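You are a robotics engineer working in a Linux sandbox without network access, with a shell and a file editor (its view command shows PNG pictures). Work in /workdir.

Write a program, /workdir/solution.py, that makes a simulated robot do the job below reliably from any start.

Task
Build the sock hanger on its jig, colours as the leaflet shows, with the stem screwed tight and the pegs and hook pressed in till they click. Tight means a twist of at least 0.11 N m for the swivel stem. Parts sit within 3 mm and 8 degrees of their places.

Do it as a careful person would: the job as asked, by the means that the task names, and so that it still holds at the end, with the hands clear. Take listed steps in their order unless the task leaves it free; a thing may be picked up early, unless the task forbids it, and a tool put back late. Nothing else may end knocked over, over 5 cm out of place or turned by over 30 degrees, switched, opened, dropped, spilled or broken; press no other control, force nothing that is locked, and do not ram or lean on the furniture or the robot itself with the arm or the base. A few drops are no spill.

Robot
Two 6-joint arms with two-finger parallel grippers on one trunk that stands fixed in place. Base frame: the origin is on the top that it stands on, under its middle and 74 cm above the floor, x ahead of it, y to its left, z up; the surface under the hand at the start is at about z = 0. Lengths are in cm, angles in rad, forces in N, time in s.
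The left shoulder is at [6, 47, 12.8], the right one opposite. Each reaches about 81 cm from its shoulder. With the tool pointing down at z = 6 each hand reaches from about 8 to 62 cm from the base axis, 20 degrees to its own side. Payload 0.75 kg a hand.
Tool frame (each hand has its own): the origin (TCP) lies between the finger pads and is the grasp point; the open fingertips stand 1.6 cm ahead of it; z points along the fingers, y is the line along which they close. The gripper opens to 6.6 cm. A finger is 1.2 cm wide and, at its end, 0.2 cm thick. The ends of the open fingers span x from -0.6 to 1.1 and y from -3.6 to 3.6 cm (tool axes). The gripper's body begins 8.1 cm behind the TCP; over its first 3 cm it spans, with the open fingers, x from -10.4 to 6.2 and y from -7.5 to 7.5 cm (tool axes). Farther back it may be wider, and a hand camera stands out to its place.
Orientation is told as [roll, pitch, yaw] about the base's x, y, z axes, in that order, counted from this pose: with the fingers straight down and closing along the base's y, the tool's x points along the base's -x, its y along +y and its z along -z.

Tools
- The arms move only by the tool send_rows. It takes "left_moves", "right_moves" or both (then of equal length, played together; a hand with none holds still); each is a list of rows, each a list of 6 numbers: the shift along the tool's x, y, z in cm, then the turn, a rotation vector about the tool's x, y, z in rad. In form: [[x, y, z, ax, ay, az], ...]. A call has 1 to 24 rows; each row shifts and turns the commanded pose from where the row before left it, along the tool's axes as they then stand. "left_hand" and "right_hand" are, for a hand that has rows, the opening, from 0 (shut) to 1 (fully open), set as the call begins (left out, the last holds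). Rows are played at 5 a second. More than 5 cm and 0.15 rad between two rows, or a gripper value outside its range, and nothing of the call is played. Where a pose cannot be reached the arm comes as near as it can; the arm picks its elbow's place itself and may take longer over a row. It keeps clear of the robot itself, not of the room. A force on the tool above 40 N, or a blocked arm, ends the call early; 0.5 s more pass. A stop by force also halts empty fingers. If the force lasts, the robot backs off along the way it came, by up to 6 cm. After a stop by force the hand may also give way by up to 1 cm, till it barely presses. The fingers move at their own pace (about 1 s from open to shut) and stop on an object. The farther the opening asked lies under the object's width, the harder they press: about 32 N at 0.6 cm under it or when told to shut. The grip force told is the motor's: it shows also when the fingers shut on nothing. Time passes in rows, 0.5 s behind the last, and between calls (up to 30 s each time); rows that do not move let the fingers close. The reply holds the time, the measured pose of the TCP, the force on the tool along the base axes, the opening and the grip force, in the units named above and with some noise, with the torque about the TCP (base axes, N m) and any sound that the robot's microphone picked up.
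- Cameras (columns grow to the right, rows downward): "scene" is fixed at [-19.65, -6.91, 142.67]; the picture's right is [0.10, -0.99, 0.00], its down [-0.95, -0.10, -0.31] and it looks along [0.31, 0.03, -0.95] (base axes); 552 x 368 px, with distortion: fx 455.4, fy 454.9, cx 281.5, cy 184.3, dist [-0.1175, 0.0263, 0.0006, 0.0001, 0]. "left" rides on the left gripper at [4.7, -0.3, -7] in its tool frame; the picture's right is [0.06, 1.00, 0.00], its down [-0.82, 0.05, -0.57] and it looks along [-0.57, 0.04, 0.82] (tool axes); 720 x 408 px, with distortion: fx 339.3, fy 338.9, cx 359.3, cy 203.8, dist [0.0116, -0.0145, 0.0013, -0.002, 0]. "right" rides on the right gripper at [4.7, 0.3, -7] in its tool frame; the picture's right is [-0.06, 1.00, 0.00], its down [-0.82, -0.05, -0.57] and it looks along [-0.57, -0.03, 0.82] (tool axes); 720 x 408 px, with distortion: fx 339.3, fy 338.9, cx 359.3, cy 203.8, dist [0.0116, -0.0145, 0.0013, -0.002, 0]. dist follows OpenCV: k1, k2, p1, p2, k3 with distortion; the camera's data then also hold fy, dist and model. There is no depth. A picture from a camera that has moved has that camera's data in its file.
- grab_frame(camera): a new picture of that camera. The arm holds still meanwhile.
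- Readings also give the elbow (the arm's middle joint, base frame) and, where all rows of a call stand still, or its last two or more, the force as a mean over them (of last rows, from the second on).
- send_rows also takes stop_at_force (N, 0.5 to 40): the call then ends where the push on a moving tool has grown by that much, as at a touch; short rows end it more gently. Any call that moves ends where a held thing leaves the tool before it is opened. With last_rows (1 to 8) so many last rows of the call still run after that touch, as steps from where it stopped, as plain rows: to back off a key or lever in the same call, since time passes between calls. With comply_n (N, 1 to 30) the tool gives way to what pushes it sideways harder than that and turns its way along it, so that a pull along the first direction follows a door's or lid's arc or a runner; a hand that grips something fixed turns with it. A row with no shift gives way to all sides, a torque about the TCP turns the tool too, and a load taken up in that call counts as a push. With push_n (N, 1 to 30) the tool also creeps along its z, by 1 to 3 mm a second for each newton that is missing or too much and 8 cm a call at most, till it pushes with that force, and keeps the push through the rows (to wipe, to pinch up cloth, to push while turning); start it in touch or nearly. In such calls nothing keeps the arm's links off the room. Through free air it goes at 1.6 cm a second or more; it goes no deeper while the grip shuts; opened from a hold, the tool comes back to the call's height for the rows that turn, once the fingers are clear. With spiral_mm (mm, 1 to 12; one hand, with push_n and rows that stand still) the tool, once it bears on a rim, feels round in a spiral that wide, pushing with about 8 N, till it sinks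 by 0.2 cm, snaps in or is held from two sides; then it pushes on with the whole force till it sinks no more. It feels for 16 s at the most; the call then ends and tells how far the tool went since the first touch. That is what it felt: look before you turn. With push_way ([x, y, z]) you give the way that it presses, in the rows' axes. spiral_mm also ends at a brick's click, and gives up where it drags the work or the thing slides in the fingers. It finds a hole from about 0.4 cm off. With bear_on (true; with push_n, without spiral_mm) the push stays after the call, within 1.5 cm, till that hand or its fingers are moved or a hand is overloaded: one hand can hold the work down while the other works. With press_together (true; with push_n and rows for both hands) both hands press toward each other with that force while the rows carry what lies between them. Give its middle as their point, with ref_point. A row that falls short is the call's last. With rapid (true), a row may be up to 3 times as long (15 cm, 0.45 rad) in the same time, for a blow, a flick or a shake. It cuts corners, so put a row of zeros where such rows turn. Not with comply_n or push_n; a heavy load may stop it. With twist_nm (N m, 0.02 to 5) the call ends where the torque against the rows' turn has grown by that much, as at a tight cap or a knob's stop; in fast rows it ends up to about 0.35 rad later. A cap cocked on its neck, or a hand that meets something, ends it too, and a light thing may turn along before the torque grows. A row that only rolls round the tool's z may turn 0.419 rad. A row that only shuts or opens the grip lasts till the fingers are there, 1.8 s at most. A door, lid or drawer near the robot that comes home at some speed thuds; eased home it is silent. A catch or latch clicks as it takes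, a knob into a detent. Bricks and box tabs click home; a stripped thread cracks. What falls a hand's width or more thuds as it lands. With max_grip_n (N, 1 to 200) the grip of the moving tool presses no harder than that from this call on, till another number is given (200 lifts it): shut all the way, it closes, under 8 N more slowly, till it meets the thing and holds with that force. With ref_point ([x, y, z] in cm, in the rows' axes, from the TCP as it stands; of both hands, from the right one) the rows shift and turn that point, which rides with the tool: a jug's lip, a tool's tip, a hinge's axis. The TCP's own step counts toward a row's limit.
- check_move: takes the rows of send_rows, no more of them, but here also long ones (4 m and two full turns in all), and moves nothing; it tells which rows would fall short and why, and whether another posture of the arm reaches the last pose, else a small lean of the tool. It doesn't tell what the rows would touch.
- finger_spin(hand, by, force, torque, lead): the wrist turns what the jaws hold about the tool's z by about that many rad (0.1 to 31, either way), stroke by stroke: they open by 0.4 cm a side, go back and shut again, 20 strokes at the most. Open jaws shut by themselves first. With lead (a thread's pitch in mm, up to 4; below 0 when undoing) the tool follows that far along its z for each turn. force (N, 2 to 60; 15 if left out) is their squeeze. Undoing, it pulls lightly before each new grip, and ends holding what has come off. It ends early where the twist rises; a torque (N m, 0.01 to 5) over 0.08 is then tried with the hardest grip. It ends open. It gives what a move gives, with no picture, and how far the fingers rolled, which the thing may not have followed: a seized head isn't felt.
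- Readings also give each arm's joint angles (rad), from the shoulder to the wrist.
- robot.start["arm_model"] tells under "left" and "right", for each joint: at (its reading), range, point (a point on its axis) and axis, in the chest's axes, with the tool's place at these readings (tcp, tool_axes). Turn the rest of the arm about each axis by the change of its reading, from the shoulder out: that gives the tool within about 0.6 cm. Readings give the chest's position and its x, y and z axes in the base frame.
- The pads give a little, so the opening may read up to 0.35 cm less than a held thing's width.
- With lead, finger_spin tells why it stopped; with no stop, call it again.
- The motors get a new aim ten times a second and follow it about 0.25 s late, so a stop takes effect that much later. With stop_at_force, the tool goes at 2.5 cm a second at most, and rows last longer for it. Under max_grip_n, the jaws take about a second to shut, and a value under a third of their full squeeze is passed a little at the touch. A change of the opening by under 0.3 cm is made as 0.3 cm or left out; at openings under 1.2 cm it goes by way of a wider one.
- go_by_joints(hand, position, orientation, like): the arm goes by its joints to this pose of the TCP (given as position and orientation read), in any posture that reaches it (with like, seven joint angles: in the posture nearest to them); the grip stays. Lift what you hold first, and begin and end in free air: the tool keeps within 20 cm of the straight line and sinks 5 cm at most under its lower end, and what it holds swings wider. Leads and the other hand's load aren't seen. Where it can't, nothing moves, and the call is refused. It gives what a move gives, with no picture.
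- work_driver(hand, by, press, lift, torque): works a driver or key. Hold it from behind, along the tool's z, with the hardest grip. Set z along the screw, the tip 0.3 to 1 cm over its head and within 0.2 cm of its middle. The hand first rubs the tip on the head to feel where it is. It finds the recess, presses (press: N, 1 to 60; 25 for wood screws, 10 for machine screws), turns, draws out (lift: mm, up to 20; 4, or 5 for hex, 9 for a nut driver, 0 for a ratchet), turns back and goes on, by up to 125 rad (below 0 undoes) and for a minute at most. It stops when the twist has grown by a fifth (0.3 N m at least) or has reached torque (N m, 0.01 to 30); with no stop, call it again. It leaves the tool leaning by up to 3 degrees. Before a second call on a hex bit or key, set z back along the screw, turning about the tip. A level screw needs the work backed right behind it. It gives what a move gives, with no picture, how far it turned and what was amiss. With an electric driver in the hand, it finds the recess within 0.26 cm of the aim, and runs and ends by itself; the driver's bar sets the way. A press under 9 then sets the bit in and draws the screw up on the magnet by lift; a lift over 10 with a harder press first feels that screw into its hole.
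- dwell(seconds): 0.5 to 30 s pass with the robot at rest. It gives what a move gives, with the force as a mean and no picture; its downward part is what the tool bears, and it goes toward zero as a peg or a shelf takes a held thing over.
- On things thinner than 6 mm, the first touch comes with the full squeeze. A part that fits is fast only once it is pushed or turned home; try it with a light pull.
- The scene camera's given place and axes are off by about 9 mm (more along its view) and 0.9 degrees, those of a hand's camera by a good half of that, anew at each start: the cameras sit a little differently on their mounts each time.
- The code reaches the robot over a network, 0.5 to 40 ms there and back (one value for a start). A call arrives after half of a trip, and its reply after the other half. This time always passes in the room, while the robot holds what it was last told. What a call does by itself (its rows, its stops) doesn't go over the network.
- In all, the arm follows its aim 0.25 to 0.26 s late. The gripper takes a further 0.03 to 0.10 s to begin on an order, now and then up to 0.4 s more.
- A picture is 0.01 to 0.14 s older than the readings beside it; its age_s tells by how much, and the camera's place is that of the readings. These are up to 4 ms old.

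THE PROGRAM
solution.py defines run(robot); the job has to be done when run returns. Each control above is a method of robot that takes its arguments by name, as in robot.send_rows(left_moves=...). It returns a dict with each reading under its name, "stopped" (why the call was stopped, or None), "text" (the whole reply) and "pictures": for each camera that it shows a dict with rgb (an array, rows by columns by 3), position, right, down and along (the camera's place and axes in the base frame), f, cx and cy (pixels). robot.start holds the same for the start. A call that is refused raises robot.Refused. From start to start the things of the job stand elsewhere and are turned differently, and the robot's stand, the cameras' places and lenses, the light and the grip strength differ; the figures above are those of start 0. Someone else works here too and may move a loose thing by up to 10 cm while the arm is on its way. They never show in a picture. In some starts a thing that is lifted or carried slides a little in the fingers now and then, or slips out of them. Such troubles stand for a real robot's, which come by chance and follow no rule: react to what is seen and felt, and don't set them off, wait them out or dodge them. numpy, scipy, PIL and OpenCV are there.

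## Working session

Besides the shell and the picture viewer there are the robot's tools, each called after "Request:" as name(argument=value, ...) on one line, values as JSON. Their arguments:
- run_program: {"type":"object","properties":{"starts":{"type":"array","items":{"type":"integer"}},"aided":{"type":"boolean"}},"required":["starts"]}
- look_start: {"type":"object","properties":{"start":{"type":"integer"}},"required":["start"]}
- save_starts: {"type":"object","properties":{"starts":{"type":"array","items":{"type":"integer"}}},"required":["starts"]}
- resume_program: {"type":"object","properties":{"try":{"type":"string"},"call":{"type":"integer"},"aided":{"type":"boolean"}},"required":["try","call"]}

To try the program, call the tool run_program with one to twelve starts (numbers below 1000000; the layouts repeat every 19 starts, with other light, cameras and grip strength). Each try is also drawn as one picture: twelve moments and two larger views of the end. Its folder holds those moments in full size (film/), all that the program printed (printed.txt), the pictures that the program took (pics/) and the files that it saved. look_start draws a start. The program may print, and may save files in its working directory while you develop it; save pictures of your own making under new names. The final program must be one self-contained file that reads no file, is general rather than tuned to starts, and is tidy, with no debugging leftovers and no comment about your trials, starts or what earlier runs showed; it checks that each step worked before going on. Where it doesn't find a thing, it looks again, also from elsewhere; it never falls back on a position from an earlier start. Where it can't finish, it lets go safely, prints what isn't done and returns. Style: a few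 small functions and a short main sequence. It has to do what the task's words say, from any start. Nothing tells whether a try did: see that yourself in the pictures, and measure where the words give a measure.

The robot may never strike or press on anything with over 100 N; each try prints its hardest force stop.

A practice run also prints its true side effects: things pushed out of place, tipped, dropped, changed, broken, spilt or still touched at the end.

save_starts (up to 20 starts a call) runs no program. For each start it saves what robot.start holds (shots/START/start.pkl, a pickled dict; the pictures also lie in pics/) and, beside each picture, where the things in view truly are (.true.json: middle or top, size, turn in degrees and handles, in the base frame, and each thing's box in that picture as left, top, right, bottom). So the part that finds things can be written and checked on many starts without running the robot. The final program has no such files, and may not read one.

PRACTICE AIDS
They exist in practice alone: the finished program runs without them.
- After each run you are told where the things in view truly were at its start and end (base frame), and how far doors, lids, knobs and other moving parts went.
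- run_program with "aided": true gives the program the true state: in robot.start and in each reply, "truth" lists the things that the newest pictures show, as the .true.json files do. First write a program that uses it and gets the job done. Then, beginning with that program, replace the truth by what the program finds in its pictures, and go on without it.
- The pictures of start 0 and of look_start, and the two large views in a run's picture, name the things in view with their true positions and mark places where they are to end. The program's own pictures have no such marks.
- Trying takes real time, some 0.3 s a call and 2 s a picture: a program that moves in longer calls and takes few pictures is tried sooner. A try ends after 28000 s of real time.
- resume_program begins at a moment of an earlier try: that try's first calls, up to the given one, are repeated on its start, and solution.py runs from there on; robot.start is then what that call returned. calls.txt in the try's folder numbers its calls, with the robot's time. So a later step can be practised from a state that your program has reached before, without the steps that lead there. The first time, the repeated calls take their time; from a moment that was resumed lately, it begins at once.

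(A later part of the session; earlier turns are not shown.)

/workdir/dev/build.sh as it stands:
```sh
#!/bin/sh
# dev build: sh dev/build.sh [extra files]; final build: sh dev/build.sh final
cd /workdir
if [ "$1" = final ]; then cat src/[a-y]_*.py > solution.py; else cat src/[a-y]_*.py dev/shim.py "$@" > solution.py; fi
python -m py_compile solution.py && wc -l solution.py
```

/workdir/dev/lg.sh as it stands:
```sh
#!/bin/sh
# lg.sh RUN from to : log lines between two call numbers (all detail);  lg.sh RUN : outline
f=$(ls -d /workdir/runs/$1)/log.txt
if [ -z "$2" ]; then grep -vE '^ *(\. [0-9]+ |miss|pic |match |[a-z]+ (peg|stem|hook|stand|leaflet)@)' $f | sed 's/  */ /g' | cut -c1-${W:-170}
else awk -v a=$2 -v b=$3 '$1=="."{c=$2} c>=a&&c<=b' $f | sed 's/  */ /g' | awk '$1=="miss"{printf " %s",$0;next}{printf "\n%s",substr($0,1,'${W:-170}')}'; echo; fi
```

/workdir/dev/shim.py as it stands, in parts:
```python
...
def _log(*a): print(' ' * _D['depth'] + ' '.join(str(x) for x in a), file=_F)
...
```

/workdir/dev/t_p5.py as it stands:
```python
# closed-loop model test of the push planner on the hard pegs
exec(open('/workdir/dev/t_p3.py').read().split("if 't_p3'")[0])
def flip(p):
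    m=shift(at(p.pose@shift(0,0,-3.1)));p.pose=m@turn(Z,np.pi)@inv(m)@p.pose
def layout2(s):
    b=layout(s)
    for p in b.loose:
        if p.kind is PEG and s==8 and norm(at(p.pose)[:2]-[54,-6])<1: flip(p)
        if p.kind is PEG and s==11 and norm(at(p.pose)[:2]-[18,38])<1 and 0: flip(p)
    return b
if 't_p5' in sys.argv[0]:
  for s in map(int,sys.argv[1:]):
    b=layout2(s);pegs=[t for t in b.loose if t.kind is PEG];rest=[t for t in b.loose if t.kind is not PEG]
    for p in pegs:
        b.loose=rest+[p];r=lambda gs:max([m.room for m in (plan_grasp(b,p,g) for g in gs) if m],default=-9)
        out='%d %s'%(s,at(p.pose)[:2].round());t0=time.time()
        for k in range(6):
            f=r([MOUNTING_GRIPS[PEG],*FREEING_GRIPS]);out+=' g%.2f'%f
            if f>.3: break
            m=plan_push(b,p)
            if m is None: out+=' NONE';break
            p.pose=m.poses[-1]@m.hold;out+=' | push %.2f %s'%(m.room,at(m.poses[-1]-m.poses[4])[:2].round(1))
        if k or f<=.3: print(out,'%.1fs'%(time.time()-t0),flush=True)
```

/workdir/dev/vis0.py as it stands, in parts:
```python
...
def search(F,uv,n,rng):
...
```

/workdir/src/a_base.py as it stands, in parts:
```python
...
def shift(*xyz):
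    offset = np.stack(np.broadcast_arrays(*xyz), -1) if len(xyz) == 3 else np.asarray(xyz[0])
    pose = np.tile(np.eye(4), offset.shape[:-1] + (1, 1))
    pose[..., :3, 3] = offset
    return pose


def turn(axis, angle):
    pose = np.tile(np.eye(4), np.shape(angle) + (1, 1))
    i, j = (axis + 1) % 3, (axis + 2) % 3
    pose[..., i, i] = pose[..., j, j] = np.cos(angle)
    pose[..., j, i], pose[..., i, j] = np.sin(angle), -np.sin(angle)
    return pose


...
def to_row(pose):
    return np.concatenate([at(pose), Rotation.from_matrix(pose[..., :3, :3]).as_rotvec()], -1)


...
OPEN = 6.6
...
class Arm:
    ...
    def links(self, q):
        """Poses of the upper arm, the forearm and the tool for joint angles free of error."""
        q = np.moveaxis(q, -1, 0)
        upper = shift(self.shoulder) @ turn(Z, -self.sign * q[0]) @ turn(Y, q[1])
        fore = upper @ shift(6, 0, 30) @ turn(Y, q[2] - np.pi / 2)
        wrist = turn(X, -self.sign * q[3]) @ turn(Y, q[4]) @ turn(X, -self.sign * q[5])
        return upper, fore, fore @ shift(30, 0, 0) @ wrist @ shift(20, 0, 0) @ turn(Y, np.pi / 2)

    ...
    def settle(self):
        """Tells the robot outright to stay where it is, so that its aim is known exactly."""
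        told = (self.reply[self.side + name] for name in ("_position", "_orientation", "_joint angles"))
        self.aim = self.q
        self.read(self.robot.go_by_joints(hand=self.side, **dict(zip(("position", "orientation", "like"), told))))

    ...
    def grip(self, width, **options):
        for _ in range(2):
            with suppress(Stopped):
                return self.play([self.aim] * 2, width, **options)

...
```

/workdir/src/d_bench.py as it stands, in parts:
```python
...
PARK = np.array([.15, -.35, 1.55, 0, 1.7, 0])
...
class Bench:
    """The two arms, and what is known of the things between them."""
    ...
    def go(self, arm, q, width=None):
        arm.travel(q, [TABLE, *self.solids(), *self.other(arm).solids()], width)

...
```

Request:
run_program(starts=[1,3,4,8,11,0], aided=true)

```text
start 1: the program ran to its end; ended at 910 s after 511 calls; force stops 0; side effects: none; picture: runs/036_start1/film.png
truly, at the start (base frame, cm): hanging peg middle [21.8, 14.0, 0.8], turned 9.0 degrees; hanging peg middle [18.0, -16.3, 0.8], turned 125.0 degrees; hanging peg middle [36.4, 9.8, 0.8], turned -23.0 degrees; hanging peg middle [35.0, -22.4, 0.8], turned 165.0 degrees; hanging peg middle [30.4, -43.0, 0.8], turned -173.0 degrees; hanging peg middle [11.6, 20.9, 0.8], turned 83.0 degrees; hanging peg middle [44.0, -24.0, 0.8], turned -170.0 degrees; hanging peg middle [17.0, 27.6, 1.0], turned -128.0 degrees; hanging peg middle [52.6, 11.0, 0.8], turned -89.0 degrees; hanging peg middle [19.4, -31.1, 0.8], turned 17.0 degrees; hanging peg middle [38.6, -45.3, 0.8], turned -68.0 degrees; swivel stem middle [32.2, 21.6, 10.5], turned -86.0 degrees; swivel hook middle [42.9, -34.4, 12.1], turned -83.0 degrees; hanger ring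 middle [36.0, -5.0, 8.9], turned -90.0 degrees; peg stand middle [24.0, 21.0, 4.3], turned -86.0 degrees; peg stand middle [34.7, -35.3, 4.3], turned -83.0 degrees
truly, at the end (base frame, cm): hanging peg middle [9.8, -2.5, 0.9], turned -83.0 degrees; hanging peg middle [18.0, -16.3, 0.8], turned 125.0 degrees; hanging peg middle [50.5, 21.0, 0.8], turned -46.0 degrees; hanging peg middle [35.0, -22.4, 0.8], turned 165.0 degrees; hanging peg middle [11.5, -24.0, 0.9], turned -141.0 degrees; hanging peg middle [25.5, 33.2, 0.9], turned -87.0 degrees; hanging peg middle [44.0, -24.0, 0.8], turned -170.0 degrees; hanging peg middle [52.6, 11.0, 0.8], turned -89.0 degrees; hanging peg middle [19.4, -31.1, 0.8], turned 17.0 degrees; hanging peg middle [51.0, -34.3, 0.9], turned 85.0 degrees; swivel stem middle [32.3, 23.9, 10.5], turned -86.0 degrees; swivel hook middle [42.9, -34.4, 12.1], turned -83.0 degrees; peg stand middle [34.6, -35.3, 4.3], turned -84.0 degrees; peg stand middle [24.1, 23.3, 4.3], turned -86.0 degrees
Trouble: the right arm did not follow
Trouble: no free way for the right arm
yellow [ 31. -43.] free 0.78 c99 | push 0.80 c117 | want [ 4.5 -0.   4.5 -0. ] got [ 4.5 -0.1  4.5 -0.7] | push 0.57 c135 | want [ 2.5 -0.   2.5 -0. ] got [ 2.8  0.6  2.5 -1.2] | push 0.61 c151 | want [ 2.3  1.   2.2 -0. ] got [2.3 1.2 2.3 1.7] | free 0.80 c167 | free 0.70 c222 | take 0.80 c290
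yellow [11. 21.] push -0.09 c308 | want [-4.5 -0.  -4.5 -0. ] got [-4.1  0.1 -4.1  0.1] | free 0.80 c326
white [36. 10.] push 0.80 c342 | want [ 4.1  1.8  3.8 -0.2] got [3.7 1.2 3.5 2.8] | free 0.80 c359
white [21. 14.] push STAND 0.80 c376 | free 0.80 c495
calls 511 pics 157 real 888 cpu 169

start 3: the program ran to its end; ended at 598 s after 300 calls; force stops 0; side effects: none; picture: runs/036_start3/film.png
truly, at the start (base frame, cm): hanging peg middle [34.2, 23.8, 0.8], turned -178.0 degrees; hanging peg middle [18.0, -10.4, 0.9], turned -58.0 degrees; hanging peg middle [19.8, 34.8, 0.8], turned 80.0 degrees; hanging peg middle [27.6, -39.0, 0.8], turned -10.0 degrees; hanging peg middle [37.6, -37.2, 0.8], turned -148.0 degrees; hanging peg middle [48.4, 32.2, 0.8], turned 79.0 degrees; hanging peg middle [23.3, -10.0, 0.9], turned 93.0 degrees; hanging peg middle [25.4, 40.9, 0.8], turned -46.0 degrees; hanging peg middle [23.6, 22.5, 0.9], turned -85.0 degrees; hanging peg middle [31.7, -35.2, 0.9], turned -150.0 degrees; hanging peg middle [18.8, 24.9, 0.8], turned 48.0 degrees; hanging peg middle [21.0, -24.0, 0.8], turned -97.0 degrees; swivel stem middle [42.8, 32.0, 10.5], turned -90.0 degrees; swivel hook middle [45.3, -26.3, 12.1], turned -90.0 degrees; hanger ring middle [36.0, 5.0, 8.9], turned -90.0 degrees; peg stand middle [37.0, -26.3, 4.3], turned -90.0 degrees
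truly, at the end (base frame, cm): hanging peg middle [9.4, 29.2, 0.9], turned 84.0 degrees; hanging peg middle [18.0, -10.4, 0.9], turned -58.0 degrees; hanging peg middle [19.8, 34.8, 0.8], turned 80.0 degrees; hanging peg middle [27.6, -39.0, 0.8], turned -10.0 degrees; hanging peg middle [37.6, -37.2, 0.8], turned -148.0 degrees; hanging peg middle [44.4, 45.2, 0.9], turned 90.0 degrees; hanging peg middle [23.3, -10.0, 0.9], turned 93.0 degrees; hanging peg middle [25.5, 41.1, 0.8], turned -43.0 degrees; hanging peg middle [23.6, 22.5, 0.9], turned -85.0 degrees; hanging peg middle [31.7, -35.2, 0.9], turned -150.0 degrees; hanging peg middle [18.8, 24.9, 0.8], turned 48.0 degrees; hanging peg middle [21.0, -24.0, 0.8], turned -97.0 degrees; swivel stem middle [43.0, 32.7, 10.5], turned -89.0 degrees; swivel hook middle [45.3, -26.3, 12.1], turned -90.0 degrees; peg stand middle [34.7, 32.5, 4.3], turned -89.0 degrees; peg stand middle [37.0, -26.3, 4.3], turned -90.0 degrees
yellow [49. 32.] push 0.63 c143 | want [-4.5  0.  -4.5  0. ] got [-4.2  0.3 -4.2  0.5] | push 0.11 c160 | want [ 2.8 -3.5  1.8 -0.2] got [ 2.5 -3.6  1.5 -0.3] | take 0.80 c177
white [35. 24.] push 0.16 c195 | want [-4.5  0.  -4.5  0. ] got [-4.4 -0.4 -4.4 -0.2] | push 0.08 c214 | want [-4.5  0.  -4.5  0. ] got [-4.2 -0.1 -4.2 -0.1] | push 0.80 c230 | want [ 4.1  1.8  3.8 -0.2] got [4.  0.9 4.  0.8] | push 0.67 c250 | want [-4.5  0.  -4.5  0. ] got [-4.4  0.1 -4.4  0.1] | push 0.56 c267 | want [2.8 3.5 1.8 0.2] got [0.4 0.3 0.4 0.3] | free 0.60 c283
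calls 300 pics 87 real 605 cpu 139

start 4: the program ran to its end; ended at 880 s after 551 calls; force stops 0; side effects: none; picture: runs/036_start4/film.png
truly, at the start (base frame, cm): hanging peg middle [37.9, 43.4, 0.8], turned 147.0 degrees; hanging peg middle [42.4, -33.9, 0.8], turned 4.0 degrees; hanging peg middle [34.5, 22.7, 0.8], turned -177.0 degrees; hanging peg middle [21.2, -31.6, 0.8], turned 136.0 degrees; hanging peg middle [34.8, -33.8, 0.8], turned -131.0 degrees; hanging peg middle [29.4, 27.7, 0.9], turned -21.0 degrees; hanging peg middle [34.1, -11.7, 0.8], turned -23.0 degrees; hanging peg middle [43.3, 24.0, 0.8], turned -119.0 degrees; hanging peg middle [56.5, 32.4, 0.8], turned 64.0 degrees; hanging peg middle [47.9, -10.8, 0.8], turned 180.0 degrees; hanging peg middle [55.4, 38.1, 0.8], turned 18.0 degrees; hanging peg middle [39.9, -13.7, 0.8], turned -165.0 degrees; swivel stem middle [48.7, 35.5, 10.5], turned -72.0 degrees; swivel hook middle [42.8, -22.0, 12.1], turned -90.0 degrees; hanger ring middle [36.0, 5.0, 8.9], turned -90.0 degrees; peg stand middle [34.5, -22.0, 4.3], turned -90.0 degrees
truly, at the end (base frame, cm): hanging peg middle [38.2, 44.2, 0.9], turned 70.0 degrees; hanging peg middle [42.4, -33.9, 0.8], turned 4.0 degrees; hanging peg middle [20.9, 15.0, 0.8], turned -90.0 degrees; hanging peg middle [21.2, -31.6, 0.8], turned 136.0 degrees; hanging peg middle [34.8, -33.8, 0.8], turned -131.0 degrees; hanging peg middle [23.9, 26.8, 0.9], turned -89.0 degrees; hanging peg middle [16.8, -7.0, 0.8], turned 45.0 degrees; hanging peg middle [43.3, 24.0, 0.8], turned -119.0 degrees; hanging peg middle [56.5, 32.4, 0.8], turned 64.0 degrees; hanging peg middle [53.8, -29.9, 0.9], turned 139.0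 degrees; hanging peg middle [55.4, 38.1, 0.8], turned 18.0 degrees; hanging peg middle [41.9, -42.3, 0.9], turned -131.0 degrees; swivel stem middle [48.1, 37.9, 10.5], turned -74.0 degrees; swivel hook middle [42.6, -24.8, 12.1], turned -90.0 degrees; peg stand middle [40.2, 35.7, 4.3], turned -74.0 degrees; peg stand middle [34.4, -24.8, 4.3], turned -90.0 degrees
red [ 40. -14.] free 0.80 c142 | free 0.57 c160 | push STAND 0.80 c179 | take 0.80 c276
Trouble: the wood stand is not where it was
yellow [29. 28.] push 0.31 c295 | want [-4.5 -0.  -4.5 -0. ] got [-4.7  0.5 -4.7  0.2] | push 0.74 c312 | free 0.80 c416
white [35. 23.] push STAND 0.80 c432 | take 0.80 c530
calls 551 pics 197 real 859 cpu 151

start 8: the program ran to its end; ended at 692 s after 396 calls; force stops 0; side effects: none; picture: runs/036_start8/film.png
truly, at the start (base frame, cm): hanging peg middle [26.9, 24.2, 1.0], turned 64.0 degrees; hanging peg middle [24.0, -14.6, 0.8], turned 0.0 degrees; hanging peg middle [49.6, 32.3, 0.8], turned 150.0 degrees; hanging peg middle [17.0, -15.7, 0.8], turned -112.0 degrees; hanging peg middle [54.1, -7.4, 1.0], turned 46.0 degrees; hanging peg middle [18.5, 38.4, 0.8], turned -109.0 degrees; hanging peg middle [50.7, -4.5, 0.9], turned -159.0 degrees; hanging peg middle [26.5, 39.4, 0.8], turned 0.0 degrees; hanging peg middle [19.1, 20.7, 0.8], turned -97.0 degrees; hanging peg middle [38.8, -34.5, 0.8], turned -125.0 degrees; hanging peg middle [21.2, 30.9, 0.8], turned 90.0 degrees; hanging peg middle [29.8, -11.7, 0.8], turned 5.0 degrees; swivel stem middle [42.8, 32.0, 10.5], turned -90.0 degrees; swivel hook middle [53.9, -16.5, 12.1], turned -85.0 degrees; hanger ring middle [36.0, 5.0, 8.9], turned -90.0 degrees; peg stand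 middle [45.6, -17.2, 4.3], turned -85.0 degrees
truly, at the end (base frame, cm): hanging peg middle [26.9, 24.2, 1.0], turned 64.0 degrees; hanging peg middle [24.0, -14.6, 0.8], turned 0.0 degrees; hanging peg middle [49.6, 32.3, 0.8], turned 150.0 degrees; hanging peg middle [17.0, -15.7, 0.8], turned -112.0 degrees; hanging peg middle [27.2, -25.9, 0.9], turned 168.0 degrees; hanging peg middle [18.6, 38.4, 0.9], turned -60.0 degrees; hanging peg middle [48.3, -31.9, 0.9], turned 142.0 degrees; hanging peg middle [26.5, 39.4, 0.8], turned 0.0 degrees; hanging peg middle [14.6, 15.5, 0.8], turned -89.0 degrees; hanging peg middle [38.8, -34.5, 0.8], turned -125.0 degrees; hanging peg middle [11.2, 30.6, 0.8], turned 92.0 degrees; hanging peg middle [29.8, -11.7, 0.8], turned 5.0 degrees; swivel stem middle [42.8, 32.0, 10.5], turned -90.0 degrees; swivel hook middle [54.3, -18.3, 12.1], turned -79.0 degrees; peg stand middle [34.5, 32.0, 4.3], turned -90.0 degrees; peg stand middle [46.2, -19.8, 4.3], turned -80.0 degrees
red [22. 30.] free 0.80 c165 | push 0.80 c183 | want [-4.5  0.  -4.5  0. ] got [-4.3  0.7 -4.3  0.2] | take 0.80 c199
Trouble: the left arm did not follow
Trouble: the left arm did not follow
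Trouble: no free way for the left arm
FAILED given up after 3 tries
yellow [27. 39.] free 0.80 c215 | free 0.48 c270
yellow [54. -9.] push STAND 0.80 c285 | free 0.80 c341 | push 0.80 c359 | want [ 1.2  0.8 -0.5  5. ] got [-0.1  3.  -0.4  4.6] | free 0.80 c375
calls 396 pics 125 real 648 cpu 117

start 11: the program ran to its end; ended at 656 s after 344 calls; force stops 0; side effects: none; picture: runs/036_start11/film.png
truly, at the start (base frame, cm): hanging peg middle [16.3, 17.1, 0.8], turned -93.0 degrees; hanging peg middle [35.4, -12.4, 0.9], turned 97.0 degrees; hanging peg middle [29.0, 41.5, 0.8], turned -179.0 degrees; hanging peg middle [47.4, -29.1, 0.9], turned 120.0 degrees; hanging peg middle [45.0, -13.0, 0.8], turned -40.0 degrees; hanging peg middle [39.2, 20.6, 0.8], turned -45.0 degrees; hanging peg middle [39.8, -34.0, 0.8], turned -90.0 degrees; hanging peg middle [51.3, 33.3, 0.8], turned 132.0 degrees; hanging peg middle [20.3, 40.8, 0.8], turned 56.0 degrees; hanging peg middle [49.2, -24.3, 0.9], turned 124.0 degrees; swivel stem middle [39.5, 32.2, 10.5], turned -94.0 degrees; swivel hook middle [42.8, -22.0, 12.1], turned -90.0 degrees; hanger ring middle [36.0, 5.0, 8.9], turned -90.0 degrees; peg stand middle [34.5, -22.0, 4.3], turned -90.0 degrees; peg stand middle [31.2, 32.8, 4.3], turned -94.0 degrees; leaflet middle [60.6, 4.0, 13.3], turned -90.0 degrees
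truly, at the end (base frame, cm): hanging peg middle [17.3, -9.8, 0.9], turned 133.0 degrees; hanging peg middle [29.0, 41.5, 0.8], turned -179.0 degrees; hanging peg middle [47.4, -29.1, 0.9], turned 120.0 degrees; hanging peg middle [45.0, -13.0, 0.8], turned -40.0 degrees; hanging peg middle [56.7, 36.5, 0.8], turned -45.0 degrees; hanging peg middle [39.8, -34.0, 0.8], turned -90.0 degrees; hanging peg middle [51.3, 33.3, 0.8], turned 132.0 degrees; hanging peg middle [42.4, 44.8, 0.8], turned -180.0 degrees; hanging peg middle [14.5, 6.9, 0.9], turned 5.0 degrees; hanging peg middle [49.2, -24.3, 0.9], turned 124.0 degrees; swivel stem middle [39.5, 32.3, 10.5], turned -94.0 degrees; swivel hook middle [42.8, -22.1, 12.1], turned -90.0 degrees; peg stand middle [31.2, 32.8, 4.3], turned -94.0 degrees; peg stand middle [34.5, -22.1, 4.3], turned -90.0 degrees
red [43. 33.] push 0.46 c165 | want [ 4.1 -1.8  3.8  0.2] got [ 3.7 -0.6  3.6  0.5] | push 0.80 c183 | want [ 4.1 -1.8  3.8  0.2] got [ 3.6 -0.7  3.1  1.7] | push 0.80 c202 | want [ 4.1 -1.8  3.8  0.2] got [ 4.2 -1.1  4.2 -1.4] | free 0.80 c219
red [20. 41.] push 0.42 c235 | want [2.5 0.  2.5 0. ] got [2.5 0.3 2.3 1.4] | free 0.80 c251
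yellow [39. 21.] push 0.80 c271 | want [1.6 2.  1.3 0.1] got [1.9 1.7 1.8 0.6] | free 0.80 c287
white [ 35. -12.] push 0.58 c308 | want [ 0.4  0.2 -0.2  2.8] got [-0.3  2.8 -0.4  1.6] | free 0.56 c325
calls 344 pics 96 real 608 cpu 109

start 0: the program ran to its end; ended at 558 s after 293 calls; force stops 0; side effects: none; picture: runs/036_start0/film.png
truly, at the start (base frame, cm): hanging peg middle [43.4, 34.9, 0.8], turned -92.0 degrees; hanging peg middle [13.0, -24.4, 0.8], turned -22.0 degrees; hanging peg middle [12.9, 23.8, 0.8], turned -103.0 degrees; hanging peg middle [21.0, -35.3, 0.8], turned 23.0 degrees; hanging peg middle [31.4, -16.2, 0.9], turned -49.0 degrees; hanging peg middle [39.8, 18.0, 0.8], turned 131.0 degrees; hanging peg middle [42.5, -25.7, 0.8], turned 87.0 degrees; hanging peg middle [43.9, 30.4, 0.8], turned -122.0 degrees; hanging peg middle [26.2, 35.1, 0.8], turned -19.0 degrees; hanging peg middle [38.6, -16.4, 0.8], turned -126.0 degrees; hanging peg middle [36.3, 16.3, 0.9], turned -56.0 degrees; hanging peg middle [14.0, -12.8, 0.8], turned -29.0 degrees; swivel stem middle [38.7, 28.0, 10.5], turned -88.0 degrees; swivel hook middle [37.8, -27.0, 12.1], turned -90.0 degrees; hanger ring middle [31.0, 0.0, 8.9], turned -90.0 degrees; peg stand middle [29.5, -27.0, 4.3], turned -90.0 degrees
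truly, at the end (base frame, cm): hanging peg middle [43.4, 34.9, 0.8], turned -92.0 degrees; hanging peg middle [13.0, -24.4, 0.8], turned -22.0 degrees; hanging peg middle [12.9, 23.8, 0.8], turned -103.0 degrees; hanging peg middle [21.0, -35.3, 0.8], turned 23.0 degrees; hanging peg middle [48.2, -30.0, 0.9], turned 4.0 degrees; hanging peg middle [39.8, 18.0, 0.8], turned 131.0 degrees; hanging peg middle [63.0, -38.5, 0.9], turned 52.0 degrees; hanging peg middle [43.9, 30.4, 0.8], turned -122.0 degrees; hanging peg middle [26.2, 35.1, 0.8], turned -19.0 degrees; hanging peg middle [45.9, -38.9, 0.8], turned -179.0 degrees; hanging peg middle [36.3, 16.3, 0.9], turned -56.0 degrees; hanging peg middle [14.0, -12.8, 0.8], turned -29.0 degrees; swivel stem middle [38.7, 28.0, 10.5], turned -88.0 degrees; swivel hook middle [37.8, -27.0, 12.1], turned -90.0 degrees; peg stand middle [30.4, 27.7, 4.3], turned -88.0 degrees; peg stand middle [29.5, -27.0, 4.3], turned -90.0 degrees
yellow [ 31. -16.] push 0.46 c101 | want [ 1.6 -2.   1.3 -0.1] got [ 2.1 -1.3  1.9 -0.2] | free 0.36 c123
Trouble: stopped in row 24 (right hand): the held thing left the tool; the commanded pose is now the measured one
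yellow [ 42. -26.] push 0.80 c141 | want [ 4.1 -1.8  3.8  0.2] got [2.7 0.2 2.4 2.1] | free 0.77 c161 | push 0.80 c180 | want [ 4.1 -1.8  3.8  0.2] got [ 3.5 -0.6  3.2  1.2] | push 0.80 c196 | want [ 2.3 -1.   2.2  0. ] got [ 2.2 -0.5  2.2  0. ] | free 0.71 c216 | take 0.80 c275
calls 293 pics 83 real 546 cpu 101
```

```bash
cd /workdir; for r in 036_start1 036_start8; do echo == $r; grep -n "did not follow" runs/$r/log.txt | head -3 | cut -c1-100; n=$(grep -n "did not follow" runs/$r/log.txt | head -1 | cut -d: -f1); sed -n "$((n-16)),$((n+12))p" runs/$r/log.txt | sed 's/  */ /g' | cut -c1-330; done
```

```text
== 036_start1
291:!! take Stopped('the right arm did not follow')
> plan_pick [yellow peg@[ 23.91 -43.72 1.25][ 0.97 -0.2 0.13]] call 166 ev 31
< plan_pick [free Move(right room 0.80 score 0.81 w2.2 to [ 20.62 -43.05 1.98] z[-0.01 0. -1. ] q[ 0.27 -0.65 2.51 -0.03 1.32 0.49] yellow peg@[ 23.91 -43.72 1.25][ 0.97 -0.2 0.13])] TRUE-EST [-0.08 0.1 0.05] tilt 83/83 cpu 0.1
 . 167 316.1 r 2 [ 20.69 -43. 11.98] F [-0.3, -1.4, 0.7] Tz 0.04 w 2.2 0.0 q [-0.04 1.32 0.5 ] 
> take Move(right room 0.80 score 0.81 w2.2 to [ 20.62 -43.05 1.98] z[-0.01 0. -1. ] q[ 0.27 -0.65 2.51 -0.03 1.32 0.49] yellow peg@[ 23.91 -43.72 1.25][ 0.97 -0.2 0.13]) call 167 ev 32
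 . 168 318.3 r 7 [ 20.62 -43.02 8.46] F [0.6, 0.8, 1.6] Tz 0.0 w 2.2 0.0 q [-0.03 1.18 0.49] 
 miss [-0.05 0.04 -0.01]
 . 169 320.0 r 6 [ 20.71 -43.04 6.03] F [0.8, -0.6, 2.2] Tz -0.03 w 2.2 0.0 q [-0.03 1.06 0.49] 
 miss [0.06 0.02 0.05]
 . 170 321.5 r 5 [ 20.68 -43.05 3.96] F [0.3, -0.7, 1.8] Tz 0.01 w 2.2 0.2 q [-0.03 0.96 0.49] 
 miss [ 0.04 -0. -0.01]
 . 171 322.5 r 5 [ 20.64 -43.05 3.51] F [0.9, -0.1, 1.5] Tz -0.02 w 2.2 0.0 q [-0.04 0.93 0.49] 
 TEXT ["right hand out of reach, approached as far as the arm can: row 2 (row 2: the arm would meet the robot's body; short by 0.5 cm and 0.0 rad)"]
 miss [0.02 0. 1.53]
 . 172 323.4 r 2 [ 20.62 -43.05 3.5 ] F [1.6, 0.0, 1.7] Tz 0.01 w 2.2 0.1 q [-0.04 0.93 0.49] 
 . 173 325.3 r 7 [ 20.49 -43.2 11.77] F [0.6, 0.3, -2.5] Tz 0.02 w 2.2 0.1 q [-0.04 1.32 0.48] 
 miss [-0.22 -0.13 -0.21]
!! take Stopped('the right arm did not follow')
> clear_hands call 173 ev 33
 . 174 go_by_joints
 . 175 328.4 r 9 [ 34.28 -41.92 34.67] F [-2.9, 1.0, -2.8] Tz -0.06 w 2.2 0.1 q [-0. 1.7 0.01] 
 . 176 go_by_joints
> survey call 176 ev 34
 . 177 331.3 l 8 [27.5 40.12 24.3 ] F [0.6, 0.0, 1.1] Tz 0.02 w 6.6 0.0 q [-0.02 1.98 -0.03] 
 pic 55 left call 178 [26.41 40.75 32.71]
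 . 179 332.9 l 5 [15.94 40.04 24.62] F [4.0, 0.3, 1.6] Tz -0.06 w 6.6 0.1 q [0.1 2.1 0.11] 
 pic 56 left call 180 [16.18 40.66 33.09]
 . 181 334.3 l 4 [15.74 35.56 27.23] F [-1.3, 0.2, -1.9] Tz 0.0 w 6.6 0.0 q [0.37 2.07 0.1 ] 
 pic 57 left call 182 [15.93 38.62 35.13]
 . 183 336.1 l 6 [30.91 34.42 23.21] F [-4.6, 0.6, -2.0] Tz -0.05 w 6.6 0.0 q [0.45 1.96 0.2 ] 
== 036_start8
322:!! take Stopped('the left arm did not follow')
422:!! take Stopped('the left arm did not follow')
> plan_pick [yellow peg@[24.32 38.49 1.25][-0.99 -0.02 0.13]] call 214 ev 25
< plan_pick [free Move(left room 0.80 score 0.68 w3.2 to [20.52 40.61 2.44] z[-0.24 -0.2 -0.95] q[ 0.03 -0.39 2.37 0.14 1.45 -2.01] yellow peg@[20.29 40.56 1.25][0.35 0.93 0.13])] TRUE-EST [ 0.16 0.08 -0.05] tilt 82/83 cpu 0.3
 . 215 374.7 l 2 [22.9 42.59 11.99] F [1.5, -0.9, 1.9] Tz 0.04 w 3.34 0.1 q [ 0.15 1.45 -2.02] 
> take Move(left room 0.80 score 0.68 w3.2 to [20.52 40.61 2.44] z[-0.24 -0.2 -0.95] q[ 0.03 -0.39 2.37 0.14 1.45 -2.01] yellow peg@[20.29 40.56 1.25][0.35 0.93 0.13]) call 215 ev 26
 . 216 376.9 l 7 [22.13 42.12 8.52] F [1.4, 1.5, 1.3] Tz -0.06 w 3.34 0.0 q [ 0.16 1.31 -2.02] 
 miss [ 0.02 0.24 -0.09]
 . 217 378.6 l 6 [21.51 41.27 6.26] F [0.0, 1.1, 2.3] Tz -0.06 w 3.34 0.0 q [ 0.17 1.21 -2.01] 
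 miss [ 0.01 -0.12 0.02]
 . 218 380.2 l 5 [21.12 41.1 4.28] F [1.4, 1.0, 0.4] Tz 0.07 w 3.34 0.2 q [ 0.19 1.12 -2.03] 
 miss [ 0.11 0.1 -0.06]
 . 219 380.9 l 5 [21.16 41.07 4.18] F [1.3, 1.0, 1.6] Tz 0.02 w 3.34 0.1 q [ 0.19 1.11 -2.03] 
 TEXT ["left hand out of reach, approached as far as the arm can: row 1 (row 1: the arm would meet the robot's body; short by 0.4 cm and 0.0 rad)"]
 miss [0.64 0.46 1.74]
 . 220 381.9 l 2 [21.06 41.06 4.14] F [1.6, 0.4, 1.5] Tz 0.02 w 3.34 0.0 q [ 0.19 1.11 -2.03] 
 . 221 383.8 l 7 [22.71 42.34 11.92] F [-0.8, -0.7, -2.2] Tz -0.02 w 3.34 0.0 q [ 0.15 1.45 -2.02] 
 miss [-0.26 -0.23 -0.02]
!! take Stopped('the left arm did not follow')
> clear_hands call 221 ev 27
 . 222 388.0 l 18 [34.49 41.82 34.89] F [-3.5, 0.7, -2.9] Tz -0.07 w 3.34 0.1 q [-0. 1.71 0. ] 
 . 223 go_by_joints
 . 224 go_by_joints
> survey call 224 ev 28
 . 225 391.7 l 8 [27.78 40.15 24.36] F [0.6, -0.4, 1.3] Tz 0.0 w 6.59 0.1 q [0.12 2. 0.2 ] 
 pic 78 left call 226 [26.47 39.87 32.7 ]
 . 227 393.4 l 5 [15.78 40.05 24.71] F [2.6, 0.5, 1.1] Tz -0.05 w 6.59 0.0 q [0.21 2.12 0.33] 
 pic 79 left call 228 [15.76 39.78 33.15]
 . 229 394.8 l 4 [15.85 35.69 27.06] F [-1.8, 0.9, -2.0] Tz 0.0 w 6.59 0.1 q [0.48 2.1 0.3 ] 
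 pic 80 left call 230 [15.85 37.91 35.22]
 . 231 396.6 l 6 [30.96 34.38 23.16] F [-4.4, -0.1, -1.1] Tz -0.09 w 6.59 0.1 q [0.58 1.92 0.44] 
```

```bash
cd /workdir; W=260 sh dev/lg.sh 036_start0 215 240 | cut -c1-300
```

```text
 . 216 443.3 r 2 [ 37.96 -16.19 11.81] F [-2.1, -3.0, -1.2] Tz 0.0 w 2.2 0.1 q [-0.01 1.29 -1.49] 
> take Move(right room 0.71 score 0.72 w2.2 to [ 38.02 -16.1 1.83] z[-0.01 0.01 -1. ] q[ 0.77 0.33 1.49 -0.01 1.29 -1.49] yellow peg@[ 40.93 -20.1 1.25][ 0.58 -0.8 0.13]) call 216 ev 50
 . 217 445.6 r 7 [ 38.12 -16.11 8.53] F [1.3, 1.2, 2.1] Tz -0.04 w 2.2 0.0 q [-0.01 1.18 -1.49]   miss [0.07 0.03 0.21]
 . 218 447.4 r 6 [ 37.94 -16.14 5.78] F [-0.5, -0.3, 0.9] Tz -0.03 w 2.2 0.1 q [-0.01 1.12 -1.49]   miss [-0.1 -0.01 -0.04]
 . 219 448.9 r 5 [ 38.09 -16.08 3.69] F [1.5, 0.7, 1.2] Tz 0.04 w 2.2 0.0 q [-0.01 1.06 -1.49]   miss [ 0.07 0.03 -0.13]
 . 220 450.5 r 5 [ 38.1 -16.16 1.94] F [0.0, 0.3, 0.4] Tz 0.02 w 2.2 0.1 q [-0.01 1.01 -1.49]   miss [ 0.08 -0.06 0.12]
 . 221 451.6 r 2 [ 38.1 -16.21 1.88] F [-0.4, 0.1, 4.5] Tz 0.05 w 0.81 32.2 q [-0.01 1.01 -1.49] 
 > plan_lift right call 221 ev 51
 < plan_lift Move(right room 0.80 score 0.73 w0.81 to [ 39.86 -14.44 11.88] z[-0. 0.01 -1. ] q[ 0.77 0.46 1.65 -0.01 1.01 -1.49] None) [ 1.77 1.77 10. ] cpu 0.1
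 . 222 453.8 r 6 [ 39.26 -15.11 3.78] F [-3.7, -4.0, -0.5] Tz 0.03 w 0.81 31.8 q [-0.01 1.1 -1.49]   miss [-0.07 -0.14 -0.1 ]
 . 223 455.9 r 6 [ 39.92 -14.5 6.2 ] F [0.2, 0.5, -2.7] Tz -0.01 w 0.81 32.1 q [-0.01 1.19 -1.49]   miss [ 0.05 -0.06 -0.19]
 . 224 457.4 r 5 [ 39.87 -14.51 11.65] F [-0.3, -0.4, -2.2] Tz 0.0 w 0.81 32.1 q [-0.01 1.34 -1.49]   miss [ 0. -0.07 -0.23]
> lay_down right call 224 ev 52
 . 225 463.1 r 24 [ 58.91 -38.83 12.07] F [1.3, 0.7, 1.2] Tz 0.04 w 0.0 25.2 q [-0.02 1.51 0.1 ] HEARD thud STOP stopped in row 24 (right hand): the held thing left the tool; the commanded pose is now the measured one
!! lay_down Stopped('stopped in row 24 (right hand): the held thing left the tool; the commanded pose is now the measured one')
> clear_hands call 225 ev 53
 . 226 464.1 r 2 [ 58.88 -38.83 12.07] F [0.0, -0.5, -0.4] Tz -0.02 w 0.0 25.2 q [-0.02 1.51 0.1 ] 
 . 227 go_by_joints
 . 228 467.8 r 12 [ 32.38 -42.76 35.13] F [1.5, 0.9, 3.1] Tz -0.07 w 0.0 25.2 q [-0. 1.69 0.01] 
 . 229 go_by_joints
> survey call 229 ev 54
 . 230 470.9 l 9 [27.28 39.94 24.53] F [1.1, 0.2, 2.1] Tz -0.04 w 6.61 0.0 q [0.09 2.03 0.01] 
 pic 62 left call 231 [26.6 40.2 32.74]
 . 232 472.5 l 5 [15.65 39.97 24.41] F [2.3, -0.1, 1.9] Tz -0.02 w 6.61 0.0 q [0.33 2.11 0.36] 
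 pic 63 left call 233 [16.17 40.41 32.57]
 . 234 474.0 l 4 [15.8 35.66 27.33] F [-1.3, -0.4, -2.7] Tz 0.0 w 6.61 0.0 q [0.62 2.11 0.38] 
 pic 64 left call 235 [16.31 38.44 35.06]
 . 236 475.8 l 6 [31.24 33.98 23.33] F [-3.3, 0.3, -1.6] Tz -0.06 w 6.61 0.1 q [0.73 1.91 0.53] 
 pic 65 left call 237 [31.67 36.97 31. ]
 . 238 477.4 l 5 [38.61 39.92 23.66] F [-3.6, -1.3, -1.9] Tz 0.01 w 6.61 0.1 q [0.41 1.81 0.5 ] 
 pic 66 left call 239 [36.56 40.47 31.56]
 . 240 479.0 l 5 [38.55 26.83 23.55] F [-4.7, 2.0, -2.1] Tz -0.06 w 6.61 0.2 q [0.46 1.7 0.81] 
 pic 67 left call 241 [36.45 27.43 31.44]
```

```bash
cd /workdir; cat > dev/x6.py <<'E'


def _run(robot):
    import re
    bench = Bench(robot); R = robot.r; out = []
    arm = bench.arms[1]
    for a in bench.arms: a.settle(); bench.go(a, PARK, OPEN)
    for width in (6.6, 2.2):
        arm.grip(width); arm.settle(); here = arm.links(arm.q)[2]
        for az, yaw, z in product((-.4, 0, .4, .8, 1.2, 1.57), (0, 1.57, -1.57, 2.7), (2, 4, 7) if width < 6 else (2,)):
            F = shift(6, -47, 0) @ turn(Z, az)
            poses = [here] + [F @ shift(r, 0, h) @ turn(Z, yaw) @ turn(Y, np.pi) for r, h in ((25, 12), (25, z), *[(r, z) for r in np.arange(21, 10.4, -.5)])]
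            poses = np.array(poses); rows = to_row(inv(poses[:-1]) @ poses[1:]).round(6).tolist()
            t = R.check_move(right_moves=rows)['text']
            _log(width, az, yaw, z, t[:400].replace('\n', ' / '))
E
sh dev/build.sh dev/x6.py
```

```text
1603 solution.py
```

Request:
run_program(starts=[0])

```text
start 0: the program ran to its end; ended at 13 s after 104 calls; force stops 0; side effects: none; picture: runs/037_start0/film.png
truly, at the start (base frame, cm): hanging peg middle [43.4, 34.9, 0.8], turned -92.0 degrees; hanging peg middle [13.0, -24.4, 0.8], turned -22.0 degrees; hanging peg middle [12.9, 23.8, 0.8], turned -103.0 degrees; hanging peg middle [21.0, -35.3, 0.8], turned 23.0 degrees; hanging peg middle [31.4, -16.2, 0.9], turned -49.0 degrees; hanging peg middle [39.8, 18.0, 0.8], turned 131.0 degrees; hanging peg middle [42.5, -25.7, 0.8], turned 87.0 degrees; hanging peg middle [43.9, 30.4, 0.8], turned -122.0 degrees; hanging peg middle [26.2, 35.1, 0.8], turned -19.0 degrees; hanging peg middle [38.6, -16.4, 0.8], turned -126.0 degrees; hanging peg middle [36.3, 16.3, 0.9], turned -56.0 degrees; hanging peg middle [14.0, -12.8, 0.8], turned -29.0 degrees; swivel stem middle [38.7, 28.0, 10.5], turned -88.0 degrees; swivel hook middle [37.8, -27.0, 12.1], turned -90.0 degrees; hanger ring middle [31.0, 0.0, 8.9], turned -90.0 degrees; peg stand middle [29.5, -27.0, 4.3], turned -90.0 degrees
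truly, at the end (base frame, cm): hanging peg middle [43.4, 34.9, 0.8], turned -92.0 degrees; hanging peg middle [13.0, -24.4, 0.8], turned -22.0 degrees; hanging peg middle [12.9, 23.8, 0.8], turned -103.0 degrees; hanging peg middle [21.0, -35.3, 0.8], turned 23.0 degrees; hanging peg middle [31.4, -16.2, 0.9], turned -49.0 degrees; hanging peg middle [39.8, 18.0, 0.8], turned 131.0 degrees; hanging peg middle [42.5, -25.7, 0.8], turned 87.0 degrees; hanging peg middle [43.9, 30.4, 0.8], turned -122.0 degrees; hanging peg middle [26.2, 35.1, 0.8], turned -19.0 degrees; hanging peg middle [38.6, -16.4, 0.8], turned -126.0 degrees; hanging peg middle [36.3, 16.3, 0.9], turned -56.0 degrees; hanging peg middle [14.0, -12.8, 0.8], turned -29.0 degrees; swivel stem middle [38.7, 28.0, 10.5], turned -88.0 degrees; swivel hook middle [37.8, -27.0, 12.1], turned -90.0 degrees; peg stand middle [30.4, 27.7, 4.3], turned -88.0 degrees; peg stand middle [29.5, -27.0, 4.3], turned -90.0 degrees
calls 8 pics 0 real 23 cpu 1
```

```bash
cd /workdir; grep -E "^(6.6|2.2) " runs/037_start0/log.txt | sed -n '1p;6p' ; python - <<'E'
import re,collections
T=collections.defaultdict(dict)
for l in open('/workdir/runs/037_start0/log.txt'):
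    w=l.split()
    if w and w[0] in('6.6','2.2'):
        m=re.search(r'rows? (\d+)',l)
        T[(w[0],w[3],w[2])][w[1]]=('%5.1f%s'%(21-.5*(int(m.group(1))-3),'b' if 'body' in l else '?')) if m else '   ok '
for k in sorted(T): print('%4s z%s yaw %5s'%k,*T[k].values())
E
```

```text
6.6 -0.4 0 2 right hand would fall short: row 19, 20, 21, 22, 23, 24 (row 19: the arm would meet the robot's body; short by 0.7 cm and 0.0 rad; no clear posture reaches the last pose from here)
6.6 0 1.57 2 right hand would fall short: row 12, 13, 14, 15, 16, 17, 18, 19, 20, 21, 22, 23, 24 (row 12: the arm would meet the robot's body; short by 0.5 cm and 0.0 rad; no clear posture reaches the last pose from here)
 2.2 z2 yaw -1.57  15.0b  14.5b  15.0b  15.0b  14.0b  14.5b
 2.2 z2 yaw     0  14.0b  13.5b  14.0b  14.0b  13.0b  13.5b
 2.2 z2 yaw  1.57  15.0b  14.5b  15.0b  15.0b  14.0b  14.5b
 2.2 z2 yaw   2.7  15.0b  14.5b  14.5b  22.0?  22.0?  22.0?
 2.2 z4 yaw -1.57  15.0b  14.0b  14.5b  14.5b  14.0b  14.5b
 2.2 z4 yaw     0  13.5b  13.0b  13.5b  13.5b  13.0b  13.0b
 2.2 z4 yaw  1.57  15.0b  14.5b  14.5b  14.5b  14.0b  14.0b
 2.2 z4 yaw   2.7  15.0b  14.5b  14.0b  22.0?  22.0?  22.0?
 2.2 z7 yaw -1.57  14.0b  13.0b  13.5b  13.5b  13.0b  13.5b
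 2.2 z7 yaw     0  12.5b  12.0b  12.5b  12.5b  12.0b  12.0b
 2.2 z7 yaw  1.57  14.0b  13.0b  13.5b  13.5b  13.0b  13.0b
 2.2 z7 yaw   2.7  13.5b  13.0b  12.5b  22.0?  22.0?  22.0?
 6.6 z2 yaw -1.57  17.0b  16.5b  17.0b  17.0b  16.5b  16.5b
 6.6 z2 yaw     0  13.0b  13.0b  13.0b  13.0b  13.0b  13.0b
 6.6 z2 yaw  1.57  17.0b  16.5b  17.0b  17.0b  16.5b  16.5b
 6.6 z2 yaw   2.7  15.5b  15.0b  14.5b  22.0?  22.0?  22.0?
```

```bash
cd /workdir; for r in 036_start1 036_start8; do echo == $r; n=$(grep -n "no free way\|^> clear_hands" runs/$r/log.txt | cut -d: -f1 | sed -n '2p;3p' ); for k in $n; do sed -n "$((k-5)),$((k+1))p" runs/$r/log.txt | sed 's/  */ /g' | cut -c1-300; echo ---; done; done
```

```text
== 036_start1
 . 229 396.7 r 6 [ 21.59 -44.35 6.66] F [0.0, 0.6, -3.1] Tz 0.05 w 0.85 32.8 q [0.18 1.07 0.01] 
 miss [-0.08 -0.06 -0.04]
 . 230 398.2 r 5 [ 21.58 -44.37 12.09] F [0.5, -0.6, -3.2] Tz 0.06 w 0.85 33.0 q [0.15 1.31 0.07] 
 miss [-0.09 -0.08 -0.1 ]
> lay_down right call 230 ev 41
!! lay_down NoWay('no free way for the right arm')
> clear_hands call 230 ev 42
---
 miss [-0.08 -0.06 -0.04]
 . 230 398.2 r 5 [ 21.58 -44.37 12.09] F [0.5, -0.6, -3.2] Tz 0.06 w 0.85 33.0 q [0.15 1.31 0.07] 
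 miss [-0.09 -0.08 -0.1 ]
> lay_down right call 230 ev 41
!! lay_down NoWay('no free way for the right arm')
> clear_hands call 230 ev 42
 . 231 402.6 r 2 [ 21.68 -44.36 12.23] F [-0.5, -0.6, -3.0] Tz 0.03 w 0.85 34.0 q [0.15 1.31 0.07] 
---
== 036_start8
 . 279 461.3 l 2 [20.39 39.24 2.9 ] F [7.5, -10.0, 6.8] Tz 0.3 w 3.13 0.2 q [-0.53 1.1 -0.72] 
 . 280 462.1 l 8 [20.38 39.25 2.9 ] F [9.6, -9.9, 2.1] Tz 0.2 w 3.11 0.0 q [-0.53 1.1 -0.72] 
 TEXT ["left hand out of reach, approached as far as the arm can: row 1 (row 1: the arm would meet the robot's body; short by 1.1 cm and 0.017 rad)"]
 miss [ 1.91 4.04 -8. ]
!! take Stopped('the left arm did not follow')
> clear_hands call 280 ev 34
!! clear_hands NoWay('no free way for the left arm')
---
 . 280 462.1 l 8 [20.38 39.25 2.9 ] F [9.6, -9.9, 2.1] Tz 0.2 w 3.11 0.0 q [-0.53 1.1 -0.72] 
 TEXT ["left hand out of reach, approached as far as the arm can: row 1 (row 1: the arm would meet the robot's body; short by 1.1 cm and 0.017 rad)"]
 miss [ 1.91 4.04 -8. ]
!! take Stopped('the left arm did not follow')
> clear_hands call 280 ev 34
!! clear_hands NoWay('no free way for the left arm')
> plan_pick [yellow peg@[53.74 -6.11 1.25][-0.2 0.97 0.13]] call 280 ev 35
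---
```

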